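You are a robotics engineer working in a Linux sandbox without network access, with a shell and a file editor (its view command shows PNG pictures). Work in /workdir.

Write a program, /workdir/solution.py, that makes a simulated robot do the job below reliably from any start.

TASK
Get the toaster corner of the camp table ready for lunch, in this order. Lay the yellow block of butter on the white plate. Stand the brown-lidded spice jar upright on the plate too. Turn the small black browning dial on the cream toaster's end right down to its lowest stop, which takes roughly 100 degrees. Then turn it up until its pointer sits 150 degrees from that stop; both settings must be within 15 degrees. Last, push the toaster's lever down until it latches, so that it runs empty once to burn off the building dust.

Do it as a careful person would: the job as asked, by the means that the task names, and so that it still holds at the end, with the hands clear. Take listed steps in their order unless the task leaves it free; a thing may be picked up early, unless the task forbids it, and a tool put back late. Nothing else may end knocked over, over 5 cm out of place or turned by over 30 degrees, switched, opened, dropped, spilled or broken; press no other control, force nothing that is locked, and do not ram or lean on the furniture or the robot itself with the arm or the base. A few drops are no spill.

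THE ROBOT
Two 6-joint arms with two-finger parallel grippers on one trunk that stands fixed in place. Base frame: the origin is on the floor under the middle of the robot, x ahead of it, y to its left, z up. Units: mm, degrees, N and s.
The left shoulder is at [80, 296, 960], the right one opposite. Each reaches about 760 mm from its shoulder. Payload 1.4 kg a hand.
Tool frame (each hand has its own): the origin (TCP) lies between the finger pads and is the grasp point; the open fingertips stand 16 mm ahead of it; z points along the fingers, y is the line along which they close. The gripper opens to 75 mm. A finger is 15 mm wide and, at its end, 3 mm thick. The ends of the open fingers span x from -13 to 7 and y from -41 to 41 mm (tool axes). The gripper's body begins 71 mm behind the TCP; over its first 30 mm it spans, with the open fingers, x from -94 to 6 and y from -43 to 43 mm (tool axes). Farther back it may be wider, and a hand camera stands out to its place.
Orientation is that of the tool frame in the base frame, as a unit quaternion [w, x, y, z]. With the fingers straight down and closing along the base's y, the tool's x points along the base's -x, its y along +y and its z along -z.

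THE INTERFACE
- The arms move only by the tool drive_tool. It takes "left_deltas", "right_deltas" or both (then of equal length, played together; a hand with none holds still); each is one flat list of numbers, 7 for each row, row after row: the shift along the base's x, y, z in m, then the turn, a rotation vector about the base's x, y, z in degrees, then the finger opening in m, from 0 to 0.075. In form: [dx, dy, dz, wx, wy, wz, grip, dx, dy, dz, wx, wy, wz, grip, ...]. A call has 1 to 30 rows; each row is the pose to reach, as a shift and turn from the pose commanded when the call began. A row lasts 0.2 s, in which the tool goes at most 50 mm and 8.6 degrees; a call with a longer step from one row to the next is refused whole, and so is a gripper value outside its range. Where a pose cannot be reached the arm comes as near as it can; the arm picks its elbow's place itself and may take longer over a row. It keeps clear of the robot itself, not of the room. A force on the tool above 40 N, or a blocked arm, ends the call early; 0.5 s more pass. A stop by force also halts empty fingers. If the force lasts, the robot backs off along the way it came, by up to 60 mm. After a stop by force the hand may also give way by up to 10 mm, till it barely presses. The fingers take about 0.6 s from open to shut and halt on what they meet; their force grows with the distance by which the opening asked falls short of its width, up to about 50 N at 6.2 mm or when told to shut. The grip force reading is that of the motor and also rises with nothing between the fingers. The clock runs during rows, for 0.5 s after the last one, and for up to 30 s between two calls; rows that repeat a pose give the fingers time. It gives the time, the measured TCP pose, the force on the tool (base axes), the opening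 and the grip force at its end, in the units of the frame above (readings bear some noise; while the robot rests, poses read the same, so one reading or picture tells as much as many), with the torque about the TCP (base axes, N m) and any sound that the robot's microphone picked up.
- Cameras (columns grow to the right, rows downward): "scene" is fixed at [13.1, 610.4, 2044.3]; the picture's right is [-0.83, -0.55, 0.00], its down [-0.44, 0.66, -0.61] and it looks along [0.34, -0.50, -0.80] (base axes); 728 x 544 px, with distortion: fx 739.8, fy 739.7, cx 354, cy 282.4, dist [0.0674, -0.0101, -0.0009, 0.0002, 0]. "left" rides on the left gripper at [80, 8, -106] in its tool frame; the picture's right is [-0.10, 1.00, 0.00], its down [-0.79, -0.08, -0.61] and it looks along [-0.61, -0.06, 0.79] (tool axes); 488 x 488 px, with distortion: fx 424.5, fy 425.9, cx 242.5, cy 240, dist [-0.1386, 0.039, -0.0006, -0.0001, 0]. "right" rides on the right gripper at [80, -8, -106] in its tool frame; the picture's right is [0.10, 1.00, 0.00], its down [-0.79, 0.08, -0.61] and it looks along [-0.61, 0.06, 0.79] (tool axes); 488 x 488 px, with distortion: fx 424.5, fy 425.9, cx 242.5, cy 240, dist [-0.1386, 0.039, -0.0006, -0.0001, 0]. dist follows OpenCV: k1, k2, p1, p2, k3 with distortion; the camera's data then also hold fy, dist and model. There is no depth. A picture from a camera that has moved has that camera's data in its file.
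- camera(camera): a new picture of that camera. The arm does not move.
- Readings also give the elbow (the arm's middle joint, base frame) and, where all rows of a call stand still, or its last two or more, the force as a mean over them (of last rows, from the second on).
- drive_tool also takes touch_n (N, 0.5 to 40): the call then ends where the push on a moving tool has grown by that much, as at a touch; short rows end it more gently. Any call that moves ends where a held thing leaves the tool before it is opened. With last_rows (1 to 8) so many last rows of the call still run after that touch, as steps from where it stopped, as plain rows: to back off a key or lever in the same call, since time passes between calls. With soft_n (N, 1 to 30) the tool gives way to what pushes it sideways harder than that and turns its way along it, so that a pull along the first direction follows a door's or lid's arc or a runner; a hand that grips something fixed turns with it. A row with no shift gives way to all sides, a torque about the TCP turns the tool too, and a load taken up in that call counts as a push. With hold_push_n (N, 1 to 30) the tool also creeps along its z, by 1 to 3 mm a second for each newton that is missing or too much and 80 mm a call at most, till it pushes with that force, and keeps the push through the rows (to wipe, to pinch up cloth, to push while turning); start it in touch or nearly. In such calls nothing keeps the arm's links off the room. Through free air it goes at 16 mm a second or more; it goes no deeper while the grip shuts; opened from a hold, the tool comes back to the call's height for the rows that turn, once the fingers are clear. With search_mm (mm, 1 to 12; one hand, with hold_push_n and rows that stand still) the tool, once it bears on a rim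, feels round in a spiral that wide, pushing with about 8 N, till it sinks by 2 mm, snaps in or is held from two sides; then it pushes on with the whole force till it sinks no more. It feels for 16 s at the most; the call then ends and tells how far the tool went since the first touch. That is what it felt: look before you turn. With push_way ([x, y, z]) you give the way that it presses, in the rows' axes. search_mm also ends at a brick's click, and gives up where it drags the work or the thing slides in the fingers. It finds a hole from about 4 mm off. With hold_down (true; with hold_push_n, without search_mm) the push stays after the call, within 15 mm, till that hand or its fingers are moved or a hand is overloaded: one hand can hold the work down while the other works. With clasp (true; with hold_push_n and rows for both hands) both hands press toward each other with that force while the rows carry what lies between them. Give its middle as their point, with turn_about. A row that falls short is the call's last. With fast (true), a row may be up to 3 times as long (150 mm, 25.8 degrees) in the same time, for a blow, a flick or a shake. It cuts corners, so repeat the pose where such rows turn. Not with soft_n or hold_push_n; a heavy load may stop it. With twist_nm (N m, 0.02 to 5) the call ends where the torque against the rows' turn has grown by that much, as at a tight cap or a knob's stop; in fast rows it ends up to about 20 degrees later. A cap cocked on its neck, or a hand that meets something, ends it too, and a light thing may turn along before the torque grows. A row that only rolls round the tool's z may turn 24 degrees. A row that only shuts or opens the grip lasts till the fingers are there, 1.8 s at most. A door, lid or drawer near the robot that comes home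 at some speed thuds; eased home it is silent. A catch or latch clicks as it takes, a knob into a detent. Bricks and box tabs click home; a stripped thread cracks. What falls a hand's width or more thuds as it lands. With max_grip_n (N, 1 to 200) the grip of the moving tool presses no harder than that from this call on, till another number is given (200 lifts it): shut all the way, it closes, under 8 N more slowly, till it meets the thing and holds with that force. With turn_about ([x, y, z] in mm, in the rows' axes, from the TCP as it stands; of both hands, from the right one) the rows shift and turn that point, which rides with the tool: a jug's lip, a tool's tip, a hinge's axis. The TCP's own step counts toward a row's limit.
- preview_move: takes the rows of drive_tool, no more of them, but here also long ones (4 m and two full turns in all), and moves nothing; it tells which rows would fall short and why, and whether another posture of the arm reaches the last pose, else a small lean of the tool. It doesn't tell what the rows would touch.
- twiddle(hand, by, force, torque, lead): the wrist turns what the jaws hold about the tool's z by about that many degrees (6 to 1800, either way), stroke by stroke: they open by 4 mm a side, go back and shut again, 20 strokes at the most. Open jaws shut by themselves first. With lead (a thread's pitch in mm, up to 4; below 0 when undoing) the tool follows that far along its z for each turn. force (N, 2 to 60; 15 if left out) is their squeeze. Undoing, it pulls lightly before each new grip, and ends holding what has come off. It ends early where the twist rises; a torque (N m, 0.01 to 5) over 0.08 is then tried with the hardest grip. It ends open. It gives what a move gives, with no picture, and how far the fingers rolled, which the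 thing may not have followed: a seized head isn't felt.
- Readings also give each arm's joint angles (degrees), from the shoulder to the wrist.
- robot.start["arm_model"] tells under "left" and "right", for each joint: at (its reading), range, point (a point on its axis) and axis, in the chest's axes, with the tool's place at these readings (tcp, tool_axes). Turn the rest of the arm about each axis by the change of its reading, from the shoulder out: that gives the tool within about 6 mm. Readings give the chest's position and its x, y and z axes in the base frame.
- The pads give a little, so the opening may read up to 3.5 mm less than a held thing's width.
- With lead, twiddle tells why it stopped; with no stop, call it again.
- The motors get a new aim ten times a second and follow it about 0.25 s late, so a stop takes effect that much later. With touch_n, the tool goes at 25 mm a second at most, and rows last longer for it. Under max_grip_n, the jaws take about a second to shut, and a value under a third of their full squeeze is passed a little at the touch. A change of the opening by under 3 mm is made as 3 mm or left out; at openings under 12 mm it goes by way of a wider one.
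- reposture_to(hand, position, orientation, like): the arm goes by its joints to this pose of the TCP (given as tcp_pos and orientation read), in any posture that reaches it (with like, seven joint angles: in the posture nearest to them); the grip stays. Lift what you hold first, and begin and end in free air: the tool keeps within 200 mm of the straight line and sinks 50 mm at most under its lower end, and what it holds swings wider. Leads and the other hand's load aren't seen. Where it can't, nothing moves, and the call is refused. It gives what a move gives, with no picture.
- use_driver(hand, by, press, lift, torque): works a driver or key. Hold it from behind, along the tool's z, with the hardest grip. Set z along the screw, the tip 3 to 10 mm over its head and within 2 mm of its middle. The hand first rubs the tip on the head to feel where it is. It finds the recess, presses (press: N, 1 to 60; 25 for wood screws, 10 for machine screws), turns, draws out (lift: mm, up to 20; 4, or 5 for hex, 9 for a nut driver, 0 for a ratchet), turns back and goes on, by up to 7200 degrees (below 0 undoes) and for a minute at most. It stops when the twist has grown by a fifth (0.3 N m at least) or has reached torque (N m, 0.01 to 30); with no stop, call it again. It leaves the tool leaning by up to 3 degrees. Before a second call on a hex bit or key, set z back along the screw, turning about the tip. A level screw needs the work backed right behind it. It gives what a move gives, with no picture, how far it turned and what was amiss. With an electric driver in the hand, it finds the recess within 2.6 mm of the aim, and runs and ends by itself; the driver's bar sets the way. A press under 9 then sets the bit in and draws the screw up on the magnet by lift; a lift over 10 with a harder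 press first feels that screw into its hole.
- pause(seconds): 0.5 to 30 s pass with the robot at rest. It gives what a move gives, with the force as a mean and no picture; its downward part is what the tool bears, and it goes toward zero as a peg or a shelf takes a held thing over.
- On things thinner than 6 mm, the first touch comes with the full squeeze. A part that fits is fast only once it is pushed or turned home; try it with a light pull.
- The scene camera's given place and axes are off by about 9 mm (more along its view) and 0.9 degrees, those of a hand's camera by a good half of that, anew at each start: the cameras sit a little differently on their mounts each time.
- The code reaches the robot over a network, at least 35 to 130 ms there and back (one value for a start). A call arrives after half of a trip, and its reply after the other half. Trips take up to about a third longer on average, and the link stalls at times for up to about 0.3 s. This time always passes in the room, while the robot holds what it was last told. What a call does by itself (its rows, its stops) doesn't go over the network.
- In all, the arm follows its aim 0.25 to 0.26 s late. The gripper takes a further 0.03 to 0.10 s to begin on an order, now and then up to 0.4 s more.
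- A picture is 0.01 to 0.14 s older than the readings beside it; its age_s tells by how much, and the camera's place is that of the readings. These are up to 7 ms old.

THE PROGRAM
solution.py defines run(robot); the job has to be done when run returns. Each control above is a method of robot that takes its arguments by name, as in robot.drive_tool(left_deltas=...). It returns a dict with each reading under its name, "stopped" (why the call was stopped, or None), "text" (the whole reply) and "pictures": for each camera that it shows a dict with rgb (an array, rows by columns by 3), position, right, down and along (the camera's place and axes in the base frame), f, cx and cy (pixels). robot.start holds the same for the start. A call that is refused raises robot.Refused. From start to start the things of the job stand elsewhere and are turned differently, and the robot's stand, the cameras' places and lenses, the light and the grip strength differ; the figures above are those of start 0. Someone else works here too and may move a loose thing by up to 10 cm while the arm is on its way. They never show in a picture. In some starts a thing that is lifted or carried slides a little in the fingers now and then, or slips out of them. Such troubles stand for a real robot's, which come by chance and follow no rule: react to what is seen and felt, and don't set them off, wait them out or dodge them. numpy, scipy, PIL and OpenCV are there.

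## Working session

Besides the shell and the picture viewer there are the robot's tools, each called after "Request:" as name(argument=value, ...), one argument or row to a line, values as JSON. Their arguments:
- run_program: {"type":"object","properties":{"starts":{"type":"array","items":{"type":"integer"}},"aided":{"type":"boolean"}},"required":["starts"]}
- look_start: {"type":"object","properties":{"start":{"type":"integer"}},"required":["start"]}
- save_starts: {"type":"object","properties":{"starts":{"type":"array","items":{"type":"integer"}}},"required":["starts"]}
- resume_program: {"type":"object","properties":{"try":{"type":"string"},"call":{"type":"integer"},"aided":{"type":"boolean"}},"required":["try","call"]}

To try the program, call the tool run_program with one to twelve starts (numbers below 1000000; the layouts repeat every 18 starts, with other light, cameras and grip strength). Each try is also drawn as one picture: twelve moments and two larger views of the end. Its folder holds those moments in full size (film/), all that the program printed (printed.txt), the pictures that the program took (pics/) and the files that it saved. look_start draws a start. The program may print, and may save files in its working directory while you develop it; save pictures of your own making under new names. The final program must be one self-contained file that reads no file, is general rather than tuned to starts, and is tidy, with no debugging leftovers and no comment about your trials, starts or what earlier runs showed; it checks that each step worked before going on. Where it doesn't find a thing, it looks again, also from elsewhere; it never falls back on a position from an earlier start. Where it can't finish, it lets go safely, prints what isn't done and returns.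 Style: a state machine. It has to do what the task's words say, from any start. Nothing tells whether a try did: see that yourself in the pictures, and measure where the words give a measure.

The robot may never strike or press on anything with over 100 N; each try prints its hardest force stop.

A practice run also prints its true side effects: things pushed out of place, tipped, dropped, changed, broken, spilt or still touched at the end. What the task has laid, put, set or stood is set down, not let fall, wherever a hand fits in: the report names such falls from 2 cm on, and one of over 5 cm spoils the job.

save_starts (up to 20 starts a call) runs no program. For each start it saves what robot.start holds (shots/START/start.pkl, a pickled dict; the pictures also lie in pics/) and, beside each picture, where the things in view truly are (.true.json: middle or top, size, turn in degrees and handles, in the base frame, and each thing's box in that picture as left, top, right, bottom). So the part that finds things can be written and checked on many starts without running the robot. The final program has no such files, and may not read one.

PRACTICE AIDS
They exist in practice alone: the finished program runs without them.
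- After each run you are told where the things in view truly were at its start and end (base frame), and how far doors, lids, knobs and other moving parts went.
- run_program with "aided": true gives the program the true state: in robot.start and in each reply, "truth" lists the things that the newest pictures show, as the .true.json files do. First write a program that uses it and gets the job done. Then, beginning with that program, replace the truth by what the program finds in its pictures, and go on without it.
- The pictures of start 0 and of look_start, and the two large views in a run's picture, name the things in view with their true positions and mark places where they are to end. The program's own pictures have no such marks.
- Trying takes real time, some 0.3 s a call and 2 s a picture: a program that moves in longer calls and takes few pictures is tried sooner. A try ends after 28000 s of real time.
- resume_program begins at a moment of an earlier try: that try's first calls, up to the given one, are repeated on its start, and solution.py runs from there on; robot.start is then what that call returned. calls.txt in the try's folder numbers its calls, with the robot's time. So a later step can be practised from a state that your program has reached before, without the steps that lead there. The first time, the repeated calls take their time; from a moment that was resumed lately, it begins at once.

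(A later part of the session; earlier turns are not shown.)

```bash
cd /workdir; cut -c1-230 runs/006_start4/notes.txt | head -150
```

```text
[0] == PARK
[1]  r t4 n19 at [ 175. -299.  986.] off [-2.1  1.3 -1.2  0.4  0.1 -0.1] dq [  0.3 -48.    9.6  21.8  -0.3   0.3] strain [-0.1  0.4 -0.4 -0.2  0.3 -0.3] F [ 2. -2.  1.] gap 75.0 0.1
[2]  l t9 n19 at [175. 299. 987.] off [-1.7 -0.7 -0.5 -0.  -0.1  0.3] dq [ -0.2 -47.9   9.6  22.6   0.    0.3] strain [-0.3  0.5 -0.3 -0.1 -0.1 -0.6] F [0. 0. 2.] gap 75.0 0.2
[3]   locate dark 3 (array([679.1,  36.2, 862.3]), -0.2, [1.0, 0.98])
[3] == CALIBRATE
[5]  r t17 n32 at [ 390. -124. 1080.] off [ 4.8 -1.1 -0.3 -0.5 -0.3  0. ] dq [ 28.4  49.4 -55.   -6.5   0.3  -0.3] strain [ 0.2 -0.4  0.5 -0.2 -0.1  0.2] F [-4. -3. -4.] gap 75.0 0.1
[6]   mount right [-2.3 -6.6  6.  -0.1 -0.1 -0.1]
[6]   locate dark 4 (array([660.7,   2.9, 850.7]), -1.8, [1.0, 0.91])
[6]   correct right by [ 1.7 23.2  1.4  0.6 -5.4  1.6] error [ 1.7 23.2  1.4  0.6 -5.4  1.6]
[8]  r t25 n32 at [ 177. -276.  987.] off [-2.1  1.2 -1.8  0.4 -0.2 -0.5] dq [-28.2 -49.8  55.6   6.3  -0.4   0.5] strain [ 0.2  0.4 -0.1 -0.1  0.2 -0.4] F [2. 2. 2.] gap 75.0 0.1
[9]  l t32 n30 at [ 407.  177. 1079.] off [ 5.3 -1.2 -0.8 -0.2 -0.1 -0.6] dq [ 22.8  49.5 -54.9  -6.5  -0.1  -0.6] strain [ 0.  -0.5  0.6  0.1  0.4  0.2] F [-3.  2. -2.] gap 75.0 0.1
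[10]   mount left [ 2.4 -1.4  5.  -0.1 -0.   0.3]
[10]   locate dark 4 (array([671.5,  34.4, 887.4]), -0.0, [1.0, 0.94])
[10]   correct left by [ 2.4 -5.5 -9.3  2.4 -1.7 -0.2] error [ 4.1 17.7 -9.3  2.4 -1.7 -0.2]
[12]  l t39 n31 at [177. 318. 977.] off [-4.1  0.4 -1.8  0.5  0.5  0.3] dq [-22.7 -49.9  55.4   6.8   0.6   0.8] strain [-0.6  0.2 -0.1 -0.2 -0.3 -0.6] F [1. 1. 4.] gap 75.0 0.0
[12] == SURVEY
[13]   locate bright 1 (array([523.8, 200.3, 878.1]), -0.5, [1.0, 0.99])
[13]   locate yellow 1 (array([449.7, -19. , 876. ]), 167.5, [1.0, 0.99])
[13]   locate brown 1 (array([551.6, -52.8, 881.4]), 1.9, [1.0, 0.97])
[13] == PICK butter left 21 goal [527.8 226.1 889. ]
[15]  l t52 n54 at [399.  -8. 963.] off [2.5 2.4 0.1 0.  0.2 0.1] dq [ 48.4  60.8 -41.  -38.3  19.5  30.7] strain [-0.1  0.1  0.1 -0.3  0.  -0.2] F [-5.  8. -3.] gap 75.0 0.1
[16]   locate yellow 1 None
[16] TROUBLE in pick the butter is not in sight where it was
[16] == RECOVER
[17]  l t53 n2 at [399.  -8. 963.] off [ 0.1 -0.1  0.8 -0.   0.1  0. ] dq [0. 0. 0. 0. 0. 0.] strain [-0.   0.   0.3 -0.5  0.2 -0.2] F [-3.  4. -2.] gap 75.0 0.1
[18]  l t55 n5 at [ 354.    1. 1020.] off [ 2.2 -1.4 -0.6  0.2 -0.3  0.1] dq [ 4.4 -7.9 -3.1 12.4  2.4  3.9] strain [-0.  -0.5  0.7 -0.3 -0.1 -0.1] F [ 3. -2. -1.] gap 75.0 0.1
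[18] == SURVEY
[20]  l t66 n52 at [178. 317. 976.] off [-3.2 -0.4 -2.7 -0.2 -0.3 -0.5] dq [-52.9 -53.   44.4  25.3 -22.4 -34.9] strain [ 0.   0.7 -0.3 -0.2  0.2  0.3] F [ 2. -2.  2.] gap 75.0 0.1
[21]   locate bright 1 (array([523.9, 200.5, 877.8]), 0.5, [1.0, 0.99])
[21]   locate yellow 1 (array([435.6, -75.8, 874.6]), 167.3, [1.0, 0.97])
[21]   locate brown 1 (array([551.7, -52.6, 881. ]), 2.6, [1.0, 0.97])
[21] == PICK butter left 21 goal [527.8 226.1 889. ]
[24]  l t82 n62 at [395. -74. 962.] off [ 1.7 -4.  -0.8 -0.4 -0.1  0.3] dq [ 54.4  72.7 -58.1 -30.6  23.3  36.5] strain [-0.1 -0.   0.5 -0.1  0.1 -0.1] F [-3.  5.  0.] gap 75.0 0.0
[25]   locate yellow 1 (array([431.5, -83.1, 871.1]), 167.8, [0.7, 0.92])
[25]   correct left by [ 5.7  1.9 10.1  1.4  1.6 -0.5] error [ 9.8 19.6  0.9  3.9 -0.1 -0.7]
[26]  l t83 n2 at [399. -69. 948.] off [-0.8  2.4 -6.9  0.9  0.8  0.2] dq [ 0.3 -1.6  7.  -6.9  0.8  0.2] strain [ 0.  -0.6  0.2 -0.3  0.1 -0.3] F [ 6. -8.  2.] gap 75.0 0.2
[27]  l t84 n1 at [400. -71. 955.] off [-0.2  0.5  0.4  0.  -0.4 -0. ] dq [ 0.1 -0.6 -0.1 -0.5  0.1 -0.2] strain [-0.1 -0.3 -0.4  0.2 -0.2 -0.1] F [-1.  4. -3.] gap 75.0 0.1
[28]  l t85 n4 at [422. -77. 933.] off [ 0.8 -0.4  5.3 -0.3 -0.3  0.1] dq [-1.9  5.  -1.6 -3.7 -1.3 -1.5] strain [-0.1  0.1  0.1 -0.2 -0.3 -0.2] F [-4.  4. -0.] gap 75.0 0.1
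[29]  l t86 n1 at [422. -76. 926.] off [ 0.3 -0.1 -1.7 -0.1  0.1 -0.2] dq [ 0.   0.3  0.5 -0.4 -0.1 -0. ] strain [ 0.1  0.  -0.2  0.3  0.   0.1] F [-5.  7. -0.] gap 75.0 0.1
[30]   locate yellow 1 (array([436., -78., 882.]), 167.5, [1.0, 0.8])
[30]   correct left by [-1.7 -1.  -2.1 -0.2 -0.4 -0.1] error [ 8.1 18.5 -1.3  3.7 -0.5 -0.8]
[31]  l t87 n3 at [441. -81. 908.] off [ 0.5 -0.6  3.4  0.  -0.4 -0.1] dq [-1.7  4.8 -3.9 -0.9 -0.9 -1.1] strain [-0.   0.3 -0.3  0.4 -0.2  0.3] F [-4.  2.  1.] gap 75.0 0.0
[32]  l t88 n1 at [441. -81. 905.] off [ 0.4 -0.8 -0.1 -0.2  0.4  0.3] dq [-0.1  0.2  0.3 -0.2 -0.2  0.2] strain [ 0.1 -0.1  0.5 -0.3  0.1 -0.1] F [ 0. -1.  1.] gap 75.0 0.0
[33]   locate yellow 1 (array([434.7, -79.3, 880.6]), 167.2, [0.88, 0.74])
[33]   correct left by [ 0.  -0.1 -0.6  0.5  0.3  0.1] error [ 8.1 18.5 -1.9  4.2 -0.2 -0.7]
[34]  l t92 n8 at [441. -81. 900.] off [ 0.3  0.3 -4.5  0.2  0.1  0.2] dq [0. 0. 0. 0. 0. 0.] strain [ 0.1 -0.3 -0.1  0.5  0.1 -0.1] F [ 2. -3.  2.] gap 52.3 5.3
[35]  l t94 n5 at [435. -78. 937.] off [ -5.4   3.  -11.4   2.1   2.   -0.1] dq [ 0.1 -2.2 -7.   8.2  0.1 -0.4] strain [-0.1 -1.8  0.9 -2.   0.3 -0.3] F [ 6. -7. -2.] gap 52.1 4.5
[36]  l t95 n2 at [440. -78. 944.] off [-0.5  2.1 -3.6  0.2  0.1 -0.3] dq [-0.2 -1.4  1.  -2.5  0.2 -0.2] strain [ 0.1 -1.4 -0.4 -1.1  0.4  0.1] F [ 8. -9.  0.] gap 52.1 4.8
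[37]  l t95 n1 at [440. -82. 952.] off [-0.8 -1.5  4.2 -0.2 -0.3 -0.3] dq [ 0.1  0.4 -1.3  0.9  0.1  0.4] strain [-0.1 -1.2  0.  -1.5  0.4  0.2] F [-3.  4. -4.] gap 52.1 4.2
[38]  l t96 n1 at [442. -79. 946.] off [ 1.1  1.3 -1.6 -0.2 -0.1  0.2] dq [-0.2  0.2  0.5 -0.3 -0.   0.1] strain [ 0.1 -1.  -0.8 -0.6  0.4  0.2] F [ 3. -5.  0.] gap 52.1 4.5
[38] == CARRY
[39]  l t102 n24 at [533. 226. 952.] off [-0.7  0.8  3.5  0.3 -0.   0.3] dq [-40.7 -19.4  29.5 -14.9 -24.2 -30.3] strain [-0.  -0.7 -0.4 -1.4 -0.1  0.1] F [-5.  0. -3.] gap 52.1 5.1
[40]  l t102 n1 at [533. 225. 945.] off [-0.9 -0.1 -3.  -0.2  0.1 -0.1] dq [-0.1  0.3  0.4 -0.8 -0.4 -0.1] strain [ 0.  -0.7 -1.1 -0.8  0.2  0.1] F [-4.  0. -2.] gap 52.1 4.7
[41]  l t103 n1 at [534. 225. 950.] off [ 0.  -0.4  1.8  0.3  0.2  0.2] dq [ 0.1 -0.  -0.7  0.6  0.3  0. ] strain [-0.2 -0.8 -0.3 -1.7 -0.3  0. ] F [-2.  0. -4.] gap 52.1 5.1
[41] == SET_DOWN
[42]  l t104 n3 at [533. 225. 925.] off [-1.  -0.  -0.6 -0.1 -0.  -0.1] dq [-0.2  1.   4.4 -5.6 -0.5 -0.1] strain [-0.2 -0.6 -0.8 -1.4 -0.2  0.1] F [ 2. -1.  1.] gap 52.1 5.3
[43]  l t106 n3 at [534. 226. 917.] off [ 0.5  0.9  0.  -0.2 -0.1  0.1] dq [ 0.   0.7  0.8 -1.5  0.1  0. ] strain [-0.  -0.6 -0.9 -1.1 -0.   0. ] F [ 1. -1.  0.] gap 52.1 4.8
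[44]  l t107 n3 at [534. 225. 909.] off [ 0.  -0.2 -0.2  0.2  0.1  0.1] dq [ 0.2  0.6  1.  -1.4  0.1 -0.1] strain [-0.1 -0.6 -0.8 -1.3 -0.4 -0.1] F [-0.  1. -0.] gap 52.1 5.2
[45]  l t108 n3 at [535. 226. 905.] off [ 1.8  1.   4.1 -0.1 -0.5 -0.1] dq [-0.1  0.5  1.3 -1.9 -0.3 -0.1] strain [ 0.1 -0.4 -0.4 -1.4 -0.2  0.1] F [ 0. -0.  4.] gap 52.1 5.5
[46]  l t109 n3 at [538. 224. 904.] off [ 4.8 -1.2  7.1 -0.2 -1.6  0.1] dq [ 0.2  0.6  0.8 -0.9  0.2  0.2] strain [-0.   0.1 -0.3 -0.4 -0.3  0.1] F [-5.  0.  2.] gap 52.1 4.7
[47]  l t111 n2 at [539. 223. 905.] off [ 0.1 -0.5  1.  -0.1 -0.1 -0. ] dq [0. 0. 0. 0. 0. 0.] strain [-0.1  0.2 -0.3 -0.4 -0.2  0. ] F [-1. -0. -0.] gap 75.0 0.0
[48]  l t114 n10 at [490. 233. 973.] off [ 3.7 -0.1  1.4 -0.2 -0.8  0. ] dq [ -0.1 -13.8   1.   14.5  -0.1  -0.1] strain [ 0.   0.1 -0.1  0.5 -0.2  0. ] F [-1. -1. -3.] gap 75.0 0.0
[48] == SURVEY
[50]  l t121 n31 at [182. 318. 986.] off [-2.7 -0.1  0.7 -0.1  0.1 -0. ] dq [-10.  -47.7  23.3  49.7   2.7  -3.3] strain [ 0.2  0.5 -0.1 -0.2 -0.   0.1] F [ 0. -3.  0.] gap 75.0 0.2
[51]   locate bright 1 (array([524. , 200.7, 877.9]), 0.8, [1.0, 0.99])
[51]   locate yellow 1 (array([534.5, 228. , 879.1]), 170.6, [1.0, 0.99])
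[51]   locate brown 1 (array([551.7, -52.7, 881.2]), 2.1, [1.0, 0.97])
[51] == PICK jar left 23 goal [515.1 158.8 889. ]
[54]  l t138 n70 at [486. -56. 981.] off [-1.  -1.9 -2.4 -0.1  0.1  0. ] dq [ 51.3  74.9 -54.1 -51.7  42.7  37.4] strain [-0.   0.2  0.  -0.2 -0.1 -0.2] F [-5.  8. -2.] gap 75.0 0.1
[55]   locate brown 1 (array([556.5, -53.1, 880.9]), 2.1, [1.0, 0.96])
[55]   correct left by [-4.4  1.3 -1.  -0.  -0.   0. ] error [ 3.7 19.8 -2.8  4.2 -0.2 -0.7]
[56]  l t139 n1 at [494. -56. 980.] off [-1.7 -1.8  1.3 -0.3 -0.  -0.1] dq [-1.4  2.  -2.7 -0.  -0.8 -1.3] strain [-0.3  0.3 -0.2  0.   0.  -0.4] F [-4.  6. -2.] gap 75.0 0.1
[57]  l t140 n4 at [529. -51. 961.] off [ 3.2  1.6  0.5  0.1 -0.1  0.1] dq [-3.   5.2 -4.1 -2.6 -2.  -2.7] strain [ 0.   0.1  0.3  0.1  0.  -0.1] F [-0. -2.  0.] gap 75.0 0.1
[58]  l t141 n1 at [525. -51. 954.] off [-1.2  1.8 -7.2  0.7  0.6 -0.2] dq [ 0.3 -0.3  0.5  0.   0.   0.3] strain [ 0.1 -0.1 -0.7  0.5  0.2  0.2] F [ 4. -4.  1.] gap 75.0 0.1
[59]  l t142 n1 at [528. -55. 970.] off [ 1.5 -2.4  8.9 -0.6 -0.4  0.2] dq [ 0.1 -0.1 -1.   0.4  0.2  0.3] strain [ 0.  -0.3  1.3 -0.8  0.1 -0.1] F [ 7. -8.  2.] gap 75.0 0.1
[60]  l t143 n1 at [525. -50. 953.] off [-1.1  2.6 -8.   0.7  0.7 -0.2] dq [-0.1 -0.2  2.  -1.3 -0.1 -0.3] strain [ 0.2 -0.4  0.2 -0.4  0.4  0.1] F [ 4. -6.  1.] gap 75.0 0.1
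[61]   locate brown 1 None
[61] TROUBLE in pick the jar is not in sight where it was
[61] == RECOVER
[62]  l t144 n2 at [525. -50. 953.] off [0.2 0.5 0.6 0.  0.1 0.1] dq [0. 0. 0. 0. 0. 0.] strain [ 0.2 -0.3  0.1 -0.4  0.4  0.1] F [ 4. -4.  1.] gap 75.0 0.0
[63]  l t146 n6 at [461. -52. 991.] off [ 0.2  0.5  0.2 -0.1 -0.3  0.1] dq [  6.1 -10.1   6.9   6.9   4.4   5.6] strain [ 0.2 -0.2 -0.3  0.1  0.2  0.2] F [ 3. -5.  1.] gap 75.0 0.1
[63] == SURVEY
[66]  l t162 n69 at [180. 319. 986.] off [-0.7 -0.5  1.7  0.2 -0.4  0. ] dq [-53.2 -71.6  52.4  48.  -43.9 -39.1] strain [-0.4  0.3 -0.1 -0.2 -0.2 -0.3] F [ 1. -1. -1.] gap 75.0 0.1
[67]   locate bright 1 (array([524. , 200.8, 877.8]), 0.5, [1.0, 0.99])
[67]   locate yellow 1 (array([534.3, 227.2, 879.8]), 170.4, [1.0, 0.99])
[67]   locate brown 1 (array([551.7, -52.6, 881.1]), 1.7, [1.0, 0.97])
[67] == PICK jar left 24 goal [515.1 158.8 889. ]
[70]  l t178 n69 at [490. -52. 983.] off [ 3.   1.3 -0.4  0.2  0.2  0.2] dq [ 50.1  75.5 -55.  -51.4  41.5  36. ] strain [-0.1 -0.1  0.6 -0.6 -0.1 -0.2] F [-3.  5. -1.] gap 75.0 0.1
[71]   locate brown 1 (array([550.6, -51.6, 879.9]), 1.7, [1.0, 0.98])
[71]   correct left by [ 1.2 -0.1 -0.  -0.  -0.2  0. ] error [ 4.9 19.7 -2.9  4.2 -0.4 -0.7]
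[72]  l t179 n1 at [496. -54. 979.] off [ 0.6 -0.6  0.7 -0.  -0.3 -0.2] dq [-0.4  0.9 -0.4 -0.8 -0.4 -0.3] strain [-0.1 -0.   0.3  0.2  0.   0.2] F [-5.  6. -3.] gap 75.0 0.0
[73]  l t181 n4 at [525. -51. 961.] off [-0.8  1.5 -0.1 -0.   0.2  0.2] dq [-2.7  5.2 -4.3 -2.  -2.  -2.1] strain [-0.   0.2 -0.  -0.  -0.  -0. ] F [-7.  7. -2.] gap 75.0 0.1
[74]   locate brown 1 (array([556.8, -49. , 881.7]), 1.7, [1.0, 0.75])
[74]   correct left by [-4.8 -2.8 -1.7 -0.  -0.1  0. ] error [ 0.1 16.9 -4.6  4.1 -0.5 -0.7]
[75]  l t182 n4 at [552. -52. 946.] off [-0.4  0.2  0.  -0.1 -0.   0.3] dq [-2.7  5.6 -6.5 -0.7 -2.2 -2.5] strain [-0.1  0.3 -0.4  0.2 -0.3 -0.4] F [-10.   8.  -2.] gap 75.0 0.0
[76]   locate brown 1 (array([550.3, -51.9, 880.3]), 1.7, [1.0, 0.65])
[76]   correct left by [ 2.2  0.1 -0.3 -0.   0.3 -0. ] error [ 2.3 17.  -4.8  4.1 -0.2 -0.7]
[77]  l t187 n8 at [556. -54. 948.] off [ 2.6 -1.6  2.8 -0.2 -0.2 -0.4] dq [0. 0. 0. 0. 0. 0.] strain [ 0.  -0.1  0.6  0.2  0.3  0.1] F [-2.  0.  0.] gap 41.3 14.3
[78]  l t188 n5 at [549. -49. 977.] off [ -3.5   2.5 -12.1   1.2   1.8  -0. ] dq [ 0.3 -1.1 -7.5  8.8  0.6  0.1] strain [ 0.  -0.7  0.2 -1.2  0.5 -0.3] F [ 6. -4. -1.] gap 41.3 14.9
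[79]  l t189 n2 at [552. -54. 989.] off [-0.3 -1.9 -0.3 -0.  -0.4 -0. ] dq [ 0.  -0.6 -0.3 -1.4  0.3 -0.3] strain [-0.2 -0.7  0.  -0.5  0.2 -0.2] F [ 5. -5. -1.] gap 41.3 14.4
[79] == CARRY
[80]  l t194 n20 at [515. 160. 989.] off [-0.3  1.1  0.5 -0.1  0.2  0.1] dq [-13.7 -25.9  36.9   1.4   9.3  15.4] strain [-0.1 -0.7  0.2 -1.   0.4 -0.2] F [ 0. -2.  1.] gap 41.3 14.3
[80] == SET_DOWN
[81]  l t195 n3 at [514. 159. 968.] off [-0.8 -0.1  1.   0.1 -0.1 -0.1] dq [ 0.2  0.9  4.1 -5.2  0.2 -0. ] strain [-0.2 -0.4 -0.1 -0.8  0.3 -0. ] F [ 1. -1.  2.] gap 41.3 15.1
[82]  l t196 n3 at [516. 160. 960.] off [ 0.6  0.8 -0.2 -0.2 -0.1  0.2] dq [-0.1  0.6  1.  -1.4 -0.1  0.2] strain [-0.  -0.4 -0.1 -0.7  0.3 -0.2] F [-1. -0.  1.] gap 41.3 14.2
[83]  l t197 n3 at [513. 158. 951.] off [-1.6 -0.7 -0.9  0.1  0.5 -0.5] dq [ 0.1  0.4  1.3 -1.6  0.  -0.2] strain [-0.1 -0.3 -0.4 -0.8  0.7  0.1] F [ 0. -1.  0.] gap 41.3 14.6
[84]  l t199 n3 at [518. 160. 950.] off [ 3.3  1.   7.  -0.4 -1.5  0.5] dq [-0.1  0.7  1.1 -2.   0.4  0.4] strain [ 0.   0.2 -0.2 -0.   0.1  0.1] F [-0. -2.  3.] gap 41.3 14.3
[85]  l t200 n2 at [518. 159. 950.] off [ 0.  -0.3  0.5  0.   0.   0. ] dq [0. 0. 0. 0. 0. 0.] strain [ 0.   0.2 -0.1 -0.2  0.1  0.1] F [ 1. -1. -0.] gap 75.0 0.0
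[86]  l t203 n9 at [459. 124. 990.] off [ 0.2 -1.9 -2.1 -0.2  0.  -0. ] dq [ 8.7 -5.8 -4.2 19.7  4.3 10.9] strain [-0.1 -0.1 -0.1  0.1  0.2 -0.2] F [ 0.  1. -3.] gap 75.0 0.1
[86] == SURVEY
[89]  l t217 n62 at [178. 318. 983.] off [-1.   0.9 -0.2  0.2 -0.4  0.1] dq [-40.  -56.3  34.   36.3 -51.9 -57.9] strain [ 0.   0.6 -0.4  0.1 -0.  -0.2] F [ 1. -3.  2.] gap 75.0 0.1
[90]   locate bright 1 (array([524. , 200.7, 877.8]), 0.4, [1.0, 0.99])
[90]   locate yellow 1 None
[90]   locate brown 1 (array([517.7, 156.2, 880.9]), 0.0, [1.0, 0.97])
[90] TROUBLE in survey the butter is nowhere in sight
[90] == RECOVER
[91]  l t218 n2 at [178. 318. 983.] off [-0.1  0.  -0.  -0.   0.  -0. ] dq [0. 0. 0. 0. 0. 0.] strain [ 0.   0.6 -0.4  0.1 -0.  -0.2] F [ 1. -2.  2.] gap 75.0 0.1
[91] TROUBLE in recover the left arm cannot reach there
[91] == RECOVER
[92]  l t220 n2 at [178. 318. 982.] off [ 0.   0.  -0.1 -0.   0.1  0. ] dq [0. 0. 0. 0. 0. 0.] strain [ 0.   0.5 -0.4  0.1 -0.  -0.2] F [ 2. -2.  1.] gap 75.0 0.0
[92] TROUBLE in recover the left arm cannot reach there
[92] == RECOVER
[93]  l t220 n2 at [178. 318. 982.] off [0. 0. 0. 0. 0. 0.] dq [0. 0. 0. 0. 0. 0.] strain [ 0.   0.5 -0.4  0.1 -0.  -0.2] F [ 0. -2.  2.] gap 75.0 0.0
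[93] TROUBLE in recover the left arm cannot reach there
[93] == RECOVER
[94]  l t221 n2 at [178. 318. 982.] off [-0.1  0.   0.   0.   0.   0. ] dq [0. 0. 0. 0. 0. 0.] strain [ 0.   0.5 -0.4  0.1 -0.  -0.2] F [ 1. -2.  2.] gap 75.0 0.0
[94] TROUBLE in recover the left arm cannot reach there
[94] == GIVE_UP
```

```bash
cd /workdir; wc -l src/*.py; cat src/10_head.py src/20_vision.py
```

```text
  215 src/10_head.py
  173 src/20_vision.py
  224 src/30_arm.py
  157 src/40_plan.py
  318 src/50_job.py
 1087 total
"""Gets the toaster corner ready: butter and spice jar onto the plate, dial set, lever latched.

The scene camera tells roughly where things are. The hand cameras, calibrated on their own
fingertips, guide the last stretch of each move. Units are mm and degrees, in the base frame.
"""
from dataclasses import dataclass, field, replace
from enum import Enum, auto
from functools import cached_property
from itertools import product

import cv2
import numpy as np
from scipy.spatial.transform import Rotation

# ---------------------------------------------------------------------------- geometry

X, Y, Z = np.eye(3)
norm = np.linalg.norm


def turn(vector):
    """The rotation matrix of a rotation vector in degrees; also of a stack of them."""
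    vector = np.array(vector, float)
    matrices = Rotation.from_rotvec(vector.reshape(-1, 3), degrees=True).as_matrix()
    return matrices.reshape(vector.shape + (3,))


def turn_vector(matrix):
    return Rotation.from_matrix(np.array(matrix)).as_rotvec(degrees=True)


def about(axis, angle):
    return turn(np.multiply.outer(angle, axis))


def wrap(angle, period=360.0):
    return (angle + period / 2) % period - period / 2


def bearing(vector):
    return np.degrees(np.arctan2(vector[..., 1], vector[..., 0]))


def lattice(*ranges):
    """All points of a grid, from one list of values for each axis."""
    return np.stack(np.meshgrid(*ranges, indexing="ij"), -1).reshape(-1, len(ranges)).astype(float)


def span(reach, step):
    return np.arange(-(reach // step), reach // step + 1) * step


class Pose:
    """A rigid frame, or a stack of them."""

    def __init__(self, p=(0, 0, 0), R=np.eye(3)):
        shape = np.broadcast_shapes(np.shape(p)[:-1], np.shape(R)[:-2])
        self.p, self.R = p + np.zeros(shape + (3,)), R + np.zeros(shape + (3, 3))

    def __call__(self, points):
        return np.asarray(points) @ self.R.swapaxes(-1, -2) + self.p[..., None, :]

    def __mul__(self, other):
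        return Pose((self.R @ other.p[..., None])[..., 0] + self.p, self.R @ other.R)

    def __getitem__(self, index):
        index = index if isinstance(index, tuple) else (index,)
        return Pose(self.p[(*index, slice(None))], self.R[(*index, slice(None), slice(None))])

    def inverse(self):
        return Pose(R=self.R.swapaxes(-1, -2)) * Pose(-self.p)

    def shifted(self, shift):
        return Pose(self.p + shift, self.R)

    def backed(self, distance):
        """Drawn back along its own z."""
        return self.shifted(-distance * self.R[..., 2])

    def nudged(self, step):
        """Shifted by step[:3] and turned about its own origin by step[3:]."""
        return Pose(self.p + step[..., :3], turn(step[..., 3:]) @ self.R)

    def step_to(self, other):
        return np.concatenate([other.p - self.p, turn_vector(other.R @ self.R.swapaxes(-1, -2))], -1)

    @property
    def yaw(self):
        return bearing(self.R[..., 0])


def line(*poses, pace=15.0):
    """Poses along straight legs through the given ones, about pace mm or pace / 5 degrees apart."""
    legs = []
    for start, end in zip(poses, poses[1:]):
        step = start.step_to(end)
        count = int(max(norm(step[:3]), 5 * norm(step[3:])) / pace) + 1
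        legs.append(start.nudged(np.linspace(step / count, step, count)))
    return Pose(np.vstack([leg.p for leg in legs]), np.vstack([leg.R for leg in legs]))


def pointing(heading, pitch):
    """The hand's orientation with the fingers pitched down from level and closing sideways."""
    return about(Z, heading) @ about(Y, np.add(pitch, 90.0))


def box(low, high, bevel=0.0):
    """The corners of a box, with its edges bevelled."""
    low, high = np.array(low, float), np.array(high, float)
    insets = bevel * (1 - np.eye(3)) if bevel else [np.zeros(3)]
    return np.array([c for d in insets for c in product(*zip(low + d, high - d))])


def drum(axis, rings, centre=(0, 0, 0), count=28):
    """Points on a round body about a coordinate axis; rings are (place on the axis, radius)."""
    a = np.arange(count) * 2 * np.pi / count
    points = np.vstack([np.c_[np.full(count, h), r * np.cos(a), r * np.sin(a)] for h, r in rings])
    return np.roll(points, axis, axis=1) + centre


@dataclass(frozen=True)
class Solid:
    """A box from low to high; with two coordinates, a ring about z from (radius, z) to (radius, z)."""
    low: tuple
    high: tuple
    rounding: float = 0.0

    def distance(self, points):
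        if len(self.low) == 2:
            points = np.stack([np.hypot(points[..., 0], points[..., 1]), points[..., 2]], -1)
        gaps = np.maximum(self.low - points, points - self.high) + self.rounding
        return norm(np.maximum(gaps, 0), axis=-1) + np.minimum(gaps.max(-1), 0) - self.rounding


# ---------------------------------------------------------------------------- the things

@dataclass(frozen=True, eq=False)
class Model:
    """Convex parts that stand out from their surroundings in one of a View's colour maps."""
    parts: list
    colour: str
    contrast: float     # a clear edge has at least this step in the colour map
    margin: float       # how far inside and outside the outline the coarse search looks
    agreement: float = 0.65     # the share of the outline in sight that must lie on edges

    @cached_property
    def middle(self):
        return np.vstack(self.parts).mean(0)


@dataclass(frozen=True, eq=False)
class Thing:
    """Its frame has z up and its origin on the table: under its middle, or under the toaster's dial."""
    name: str
    model: Model
    solids: list
    yaws: tuple = (0,)          # the turns that look different
    grips: Pose = None          # the ways to hold it
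    width: float = 0.0          # between the fingers
    squeeze: float = 0.0        # N
    skin: np.ndarray = None     # points on its surface that must clear other things


TABLE_Z = 880.0
WORK_LOW, WORK_HIGH = (280.0, -340.0), (780.0, 340.0)
WELL_HEIGHT, WELL_RADIUS = 9.0, 75.0
DIAL = Pose((0, 0, 38))
DIAL_DEPTH = 10.3
LEVER_KNOB = Solid((-27.3, 13.5, 152.4), (-5.0, 46.5, 162.0))
LEVER_TRAVEL = 76.0

PANEL_PARTS = [drum(0, [(-DIAL_DEPTH, 10.2), (1 - DIAL_DEPTH, 11.2), (0, 11.5)], DIAL.p),
               drum(0, [(-3.7, 5.6), (-3, 6.3), (0, 6.3)], DIAL.p + 60 * Y),
               box((-1.1, 26.5, 72.3), (-1, 33.5, 150))]
LEVER_PART = box(LEVER_KNOB.low, LEVER_KNOB.high, bevel=1.8)
SLOT_PARTS = [box((51.2, y, 189.9), (216.5, y + 30, 190)) for y in (-12.6, 43.2)]
TOASTER_END = Model(PANEL_PARTS + [LEVER_PART], "dark", 0.3, 3.0)
PANEL = Model(PANEL_PARTS, "dark", 0.3, 3.0)

TABLE = Solid((-300, -1000, -400), (600, 1000, 0))
CASE = Solid((0, -55, -30), (270, 115, 190), rounding=28.0)
MICROWAVE = Solid((-275, 350, 0), (200, 900, 278))
MICROWAVE_CONTROLS = Solid((-320, 385, 50), (-270, 900, 230))
COUNTER = Solid((-330, -1500, -400), (600, -290, 35))


def grips_at(places, headings, pitches):
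    place, heading, pitch = lattice(range(len(places)), headings, pitches).T
    return Pose(np.array(places, float)[place.astype(int)], pointing(heading, pitch))


TOASTER = Thing("toaster", Model(SLOT_PARTS + [LEVER_PART], "dark", 0.5, 5.0, 0.5),
                [TABLE, CASE, MICROWAVE, MICROWAVE_CONTROLS, COUNTER], yaws=(-6, 0, 6))
LEVER = Thing("lever", Model([LEVER_PART], "dark", 0.3, 3.0), [LEVER_KNOB])
PLATE = Thing("plate", Model([drum(2, [(23, 134), (25, 134)], count=72)], "bright", 0.06, 6.0, 0.4),
              [Solid((-100, 0), (100, WELL_HEIGHT)), Solid((88, 0), (135, 25))])
BUTTER = Thing("butter", Model([box((-50, -27.5, 0), (50, 27.5, 36), bevel=2.2)], "yellow", 0.12, 5.0),
               [Solid((-50, -27.5, 0), (50, 27.5, 36))], yaws=tuple(range(0, 180, 10)),
               grips=grips_at([(x, 0, 25) for x in (-17, -6, 6, 17)], (-10, 0, 10, 170, 180, 190),
                              (40, 45, 50, 57, 65, 75, 87)), width=55.0, squeeze=5.0,
               skin=lattice(span(50, 25), span(27.5, 27.5), (0, 36)))
JAR = Thing("jar", Model([drum(2, [(85.5, 18.6), (101, 18.6), (102.5, 17.2)])], "brown", 0.12, 4.0),
            [Solid((-21.5, 0), (21.5, 103))],
            grips=grips_at([(0, 0, 66)], range(0, 360, 15), range(30, 91, 10)), width=43.0, squeeze=15.0,
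            skin=drum(2, [(0, 21.5), (30, 21.5)], count=10))

# Points of a finger in the tool frame, as (x, distance from the pad's face, z).
FINGERTIP = [(7, 0, 16), (7, 2.8, 16), (-4.1, 0, 16), (-4.1, 2.8, 16), (5.6, 0, -6), (5.6, 8, -6), (-22.3, 0, -6)]
FINGER_ROOT = [(6, 0, -3), (6, 8, -3), (-21, 0, -3), (-97, 0, -49), (-97, 0, -86), (7, 0, -86), (7, 30, -62)]


def finger_pair(points, opening):
    return [(np.array(points, float) + opening / 2 * Y) * [1, side, 1] for side in (1, -1)]


# ---------------------------------------------------------------------------- seeing

def sample(image, pixels):
    """The image's values at rows of sub-pixel places; nan outside it."""
    return cv2.remap(image, np.asarray(pixels, np.float32), None, cv2.INTER_LINEAR,
                     borderMode=cv2.BORDER_CONSTANT, borderValue=np.nan)


def camera_of(picture):
    u, _, vt = np.linalg.svd(np.c_[picture["right"], picture["down"], picture["along"]])
    return Pose(picture["position"], u @ vt)


class View:
    """One picture, seen from a camera pose and white-balanced on the table top."""

    def __init__(self, picture, camera):
        self.camera = camera
        self.focal = np.array([picture["f"], picture.get("fy", picture["f"])])
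        self.centre = np.array([picture["cx"], picture["cy"]])
        self.lens = picture.get("dist", np.zeros(5))
        rgb = cv2.GaussianBlur(np.asarray(picture["rgb"], np.float32), (0, 0), 0.7)
        self.rgb = rgb / self._table_colour(rgb)
        self.hidden = np.zeros(rgb.shape[:2], np.uint8)

    def project(self, points):
        q = (points - self.camera.p) @ self.camera.R
        depth = np.maximum(q[..., 2], 1.0)
        x, y = q[..., 0] / depth, q[..., 1] / depth
        r2 = np.minimum(x * x + y * y, 1.5)
        k1, k2, p1, p2, k3 = self.lens
        gain = 1 + r2 * (k1 + r2 * (k2 + r2 * k3))
        return np.stack([x * gain + 2 * p1 * x * y + p2 * (r2 + 2 * x * x),
                         y * gain + 2 * p2 * x * y + p1 * (r2 + 2 * y * y)], -1) * self.focal + self.centre

    def _table_colour(self, rgb):
        spots = self.project(lattice(np.arange(380, 900, 6), np.arange(-270, 270, 6), [TABLE_Z]))
        spots = spots[((spots > 0) & (spots < np.array(rgb.shape[1::-1]) - 1)).all(1)].astype(int)
        for colours in (rgb[spots[:, 1], spots[:, 0]], rgb[::4, ::4].reshape(-1, 3)):
            pale = colours[(colours.min(1) > 0.62 * colours.max(1)) & (colours.mean(1) > 90)]
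            if len(pale) > 300:
                level = pale.mean(1, keepdims=True)
                return np.median(pale / level, axis=0) * np.median(level)
        return np.full(3, 170, np.float32)

    def hide(self, bodies):
        """Leaves what lies behind these convex bodies out of all fits."""
        for points in bodies:
            hull = cv2.convexHull(self.project(points).astype(np.int32))
            cv2.fillConvexPoly(self.hidden, hull, 1)
            cv2.polylines(self.hidden, [hull], True, 1, 5)

    @cached_property
    def colours(self):
        r, g, b = cv2.split(self.rgb)
        return {"bright": (r + g + b) / 3, "dark": -(r + g + b) / 3, "brown": (r - g) / (r + 0.15),
                "yellow": (g - b - abs(r - g)) / (np.maximum(r, g) + 0.15)}

    def colour(self, name):
        return np.where(self.hidden, np.nan, self.colours[name]).astype(np.float32)

    def outline(self, model, pose, spacing):
        """Points along the model's silhouette, in its own frame, and their outward normals in the picture."""
        points, tangents = [], []
        for part in model.parts:
            pixels = self.project(pose(part))
            first = cv2.convexHull(pixels.astype(np.float32), returnPoints=False)[:, 0]
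            second = np.roll(first, -1)
            marks = np.r_[0, np.cumsum(norm(pixels[second] - pixels[first], axis=1) + 1e-6)]
            count = int(np.clip(marks[-1] / spacing, 16, 600 / spacing))
            places = np.interp((np.arange(count) + 0.5) * marks[-1] / count, marks, np.arange(len(marks)))
            side = places.astype(int)
            tangents.append(part[second[side]] - part[first[side]])
            points.append(part[first[side]] + tangents[-1] * (places - side)[:, None])
        points, tangents = np.vstack(points), np.vstack(tangents)
        run = self.project(pose(points + 0.01 * tangents)) - self.project(pose(points))
        return points, run[:, ::-1] * [1, -1] / (norm(run, axis=1, keepdims=True) + 1e-9)

    def search(self, model, places, turns):
        """The pose, of all places and turns, whose outline shows the most contrast."""
        image, best, best_score = self.colour(model.colour), None, 0.0
        for R in turns:
            spots = places
            if model.colour in ("yellow", "brown"):
                middles = self.project(places + R @ model.middle)
                spots = places[~(sample(image, middles[None])[0] < model.contrast)]
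            if len(spots):
                points, normals = self.outline(model, Pose(np.median(spots, axis=0), R), 8.0)
                outward = model.margin * normals @ self.camera.R.T[:2]
                inside, outside = (sample(image, self.project(spots[:, None] + points @ R.T + way * outward))
                                   for way in (-1, 1))
                scores = np.nan_to_num(np.clip((inside - outside) / model.contrast, -1, 1.3)).mean(1)
                if scores.max() > best_score:
                    best, best_score = Pose(spots[scores.argmax()], R), scores.max()
        return best

    def edges(self, model, pose, reach):
        """Outline points in sight, their normals, and how far out the nearest clear edge lies (nan: none)."""
        points, normals = self.outline(model, pose, 3.0)
        offsets = span(reach + 2, 0.5)
        rays = self.project(pose(points))[:, None] + normals[:, None] * offsets[:, None]
        profiles = sample(self.colour(model.colour), rays)
        in_sight = np.isfinite(profiles).all(1)
        steps, offsets = (profiles[:, :-6] - profiles[:, 6:])[in_sight], offsets[3:-3]
        crests = (steps[:, 1:-1] >= np.maximum(steps[:, :-2], steps[:, 2:])) * steps[:, 1:-1]
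        peak = 1 + (crests * (1 - 0.5 * (offsets[1:-1] / reach) ** 2)).argmax(1)
        before, at, after = (steps[np.arange(len(steps)), peak + k] for k in (-1, 0, 1))
        clear = (at > 0.4 * model.contrast) & (at >= before) & (at >= after)
        distance = offsets[peak] + 0.25 * (before - after) / np.minimum(before - 2 * at + after, -1e-6)
        return points[in_sight], normals[in_sight], np.where(clear, distance, np.nan)

    def fit(self, model, prior, leeway):
        """Draws the outline onto the edges; leeway is how far each of six freedoms may stray from prior."""
        scale = self.focal[0] / norm(prior.p - self.camera.p)
        stiffness, step = (1.5 / np.array(leeway, float)) ** 2, np.zeros(6)
        for reach in np.round(np.linspace(max(1.5 * model.margin * scale, 4), 3, 6)):
            points, normals, distance = self.edges(model, prior.nudged(step), reach)
            clear = np.isfinite(distance)
            points, normals = points[clear], normals[clear]
            targets = self.project(prior.nudged(step)(points)) + normals * distance[clear, None]
            for _ in range(3):
                trials = prior.nudged(step + 0.01 * np.eye(7, 6, -1))
                offs = ((self.project(trials(points)) - targets) * normals).sum(-1)
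                slopes = (offs[1:] - offs[0]) / 0.01
                weighted = slopes / (1 + (3 * offs[0] / reach) ** 2)
                step -= np.linalg.solve(weighted @ slopes.T + np.diag(stiffness), weighted @ offs[0] + stiffness * step)
        return prior.nudged(step)

    def match(self, model, pose):
        """The share of the outline that is in sight, and the share of that which lies on edges."""
        distance = self.edges(model, pose, 3.0)[2]
        return len(distance) / len(self.outline(model, pose, 3.0)[0]), (abs(distance) < 1.5).sum() / (len(distance) + 1)

    def locate(self, model, places, turns, leeway, in_sight=0.35):
        """The model's pose, or None unless enough of its outline is in sight and lies on edges."""
        rough = self.search(model, places, turns)
        if rough is None:
            return None
        pose = self.fit(model, rough, leeway)
        seen, matched = self.match(model, pose)
        return pose if seen >= in_sight and matched >= model.agreement else None

    def find_near(self, model, expected, reach, leeway, yaws=(0,), in_sight=0.35):
        """Looks for the model within reach of where it is expected, across the line of sight."""
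        across = span(reach, max(0.7 * model.margin, reach / 25))
        places = expected.p + lattice(across, across, [0]) @ self.camera.R.T
        return self.locate(model, places, about(Z, yaws) @ expected.R, leeway, in_sight)

    def find_on_table(self, thing, leeway):
        """Looks for a thing all over the table; its pose is as the fit gives it, not set on the table."""
        places = lattice(*(np.arange(low, high, 5) for low, high in zip(WORK_LOW, WORK_HIGH)), [TABLE_Z])
        return self.locate(thing.model, places, about(Z, thing.yaws), leeway, 0.45)

    def slid_to(self, height, model, pose):
        """The pose moved along the line of sight until it stands upright at this height."""
        ray = pose([model.middle])[0] - self.camera.p
        middle = self.camera.p + ray * (height + model.middle[2] - self.camera.p[2]) / ray[2]
        upright = about(Z, pose.yaw)
        return Pose(middle - upright @ model.middle, upright)

    def pointer(self, toaster):
        """The angle of the dial's white mark, clockwise from the top as seen from outside, or None."""
        angles = np.arange(0, 360, 2.0)
        mark = lattice([-DIAL_DEPTH], (-0.5, 0, 0.5), np.arange(4.0, 9.0, 0.5))
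        spots = (toaster * DIAL * Pose(R=about(X, angles)))(mark)
        levels = np.nan_to_num(sample(self.colour("bright"), self.project(spots))).mean(1)
        floor = np.median(levels)
        if levels.max() - floor < 0.15:
            return None
        near = abs(wrap(angles - angles[levels.argmax()])) < 25
        weights = near * np.maximum(levels - (levels.max() + floor) / 2, 0)
        return bearing(weights @ about(Z, angles)[..., 0])
```

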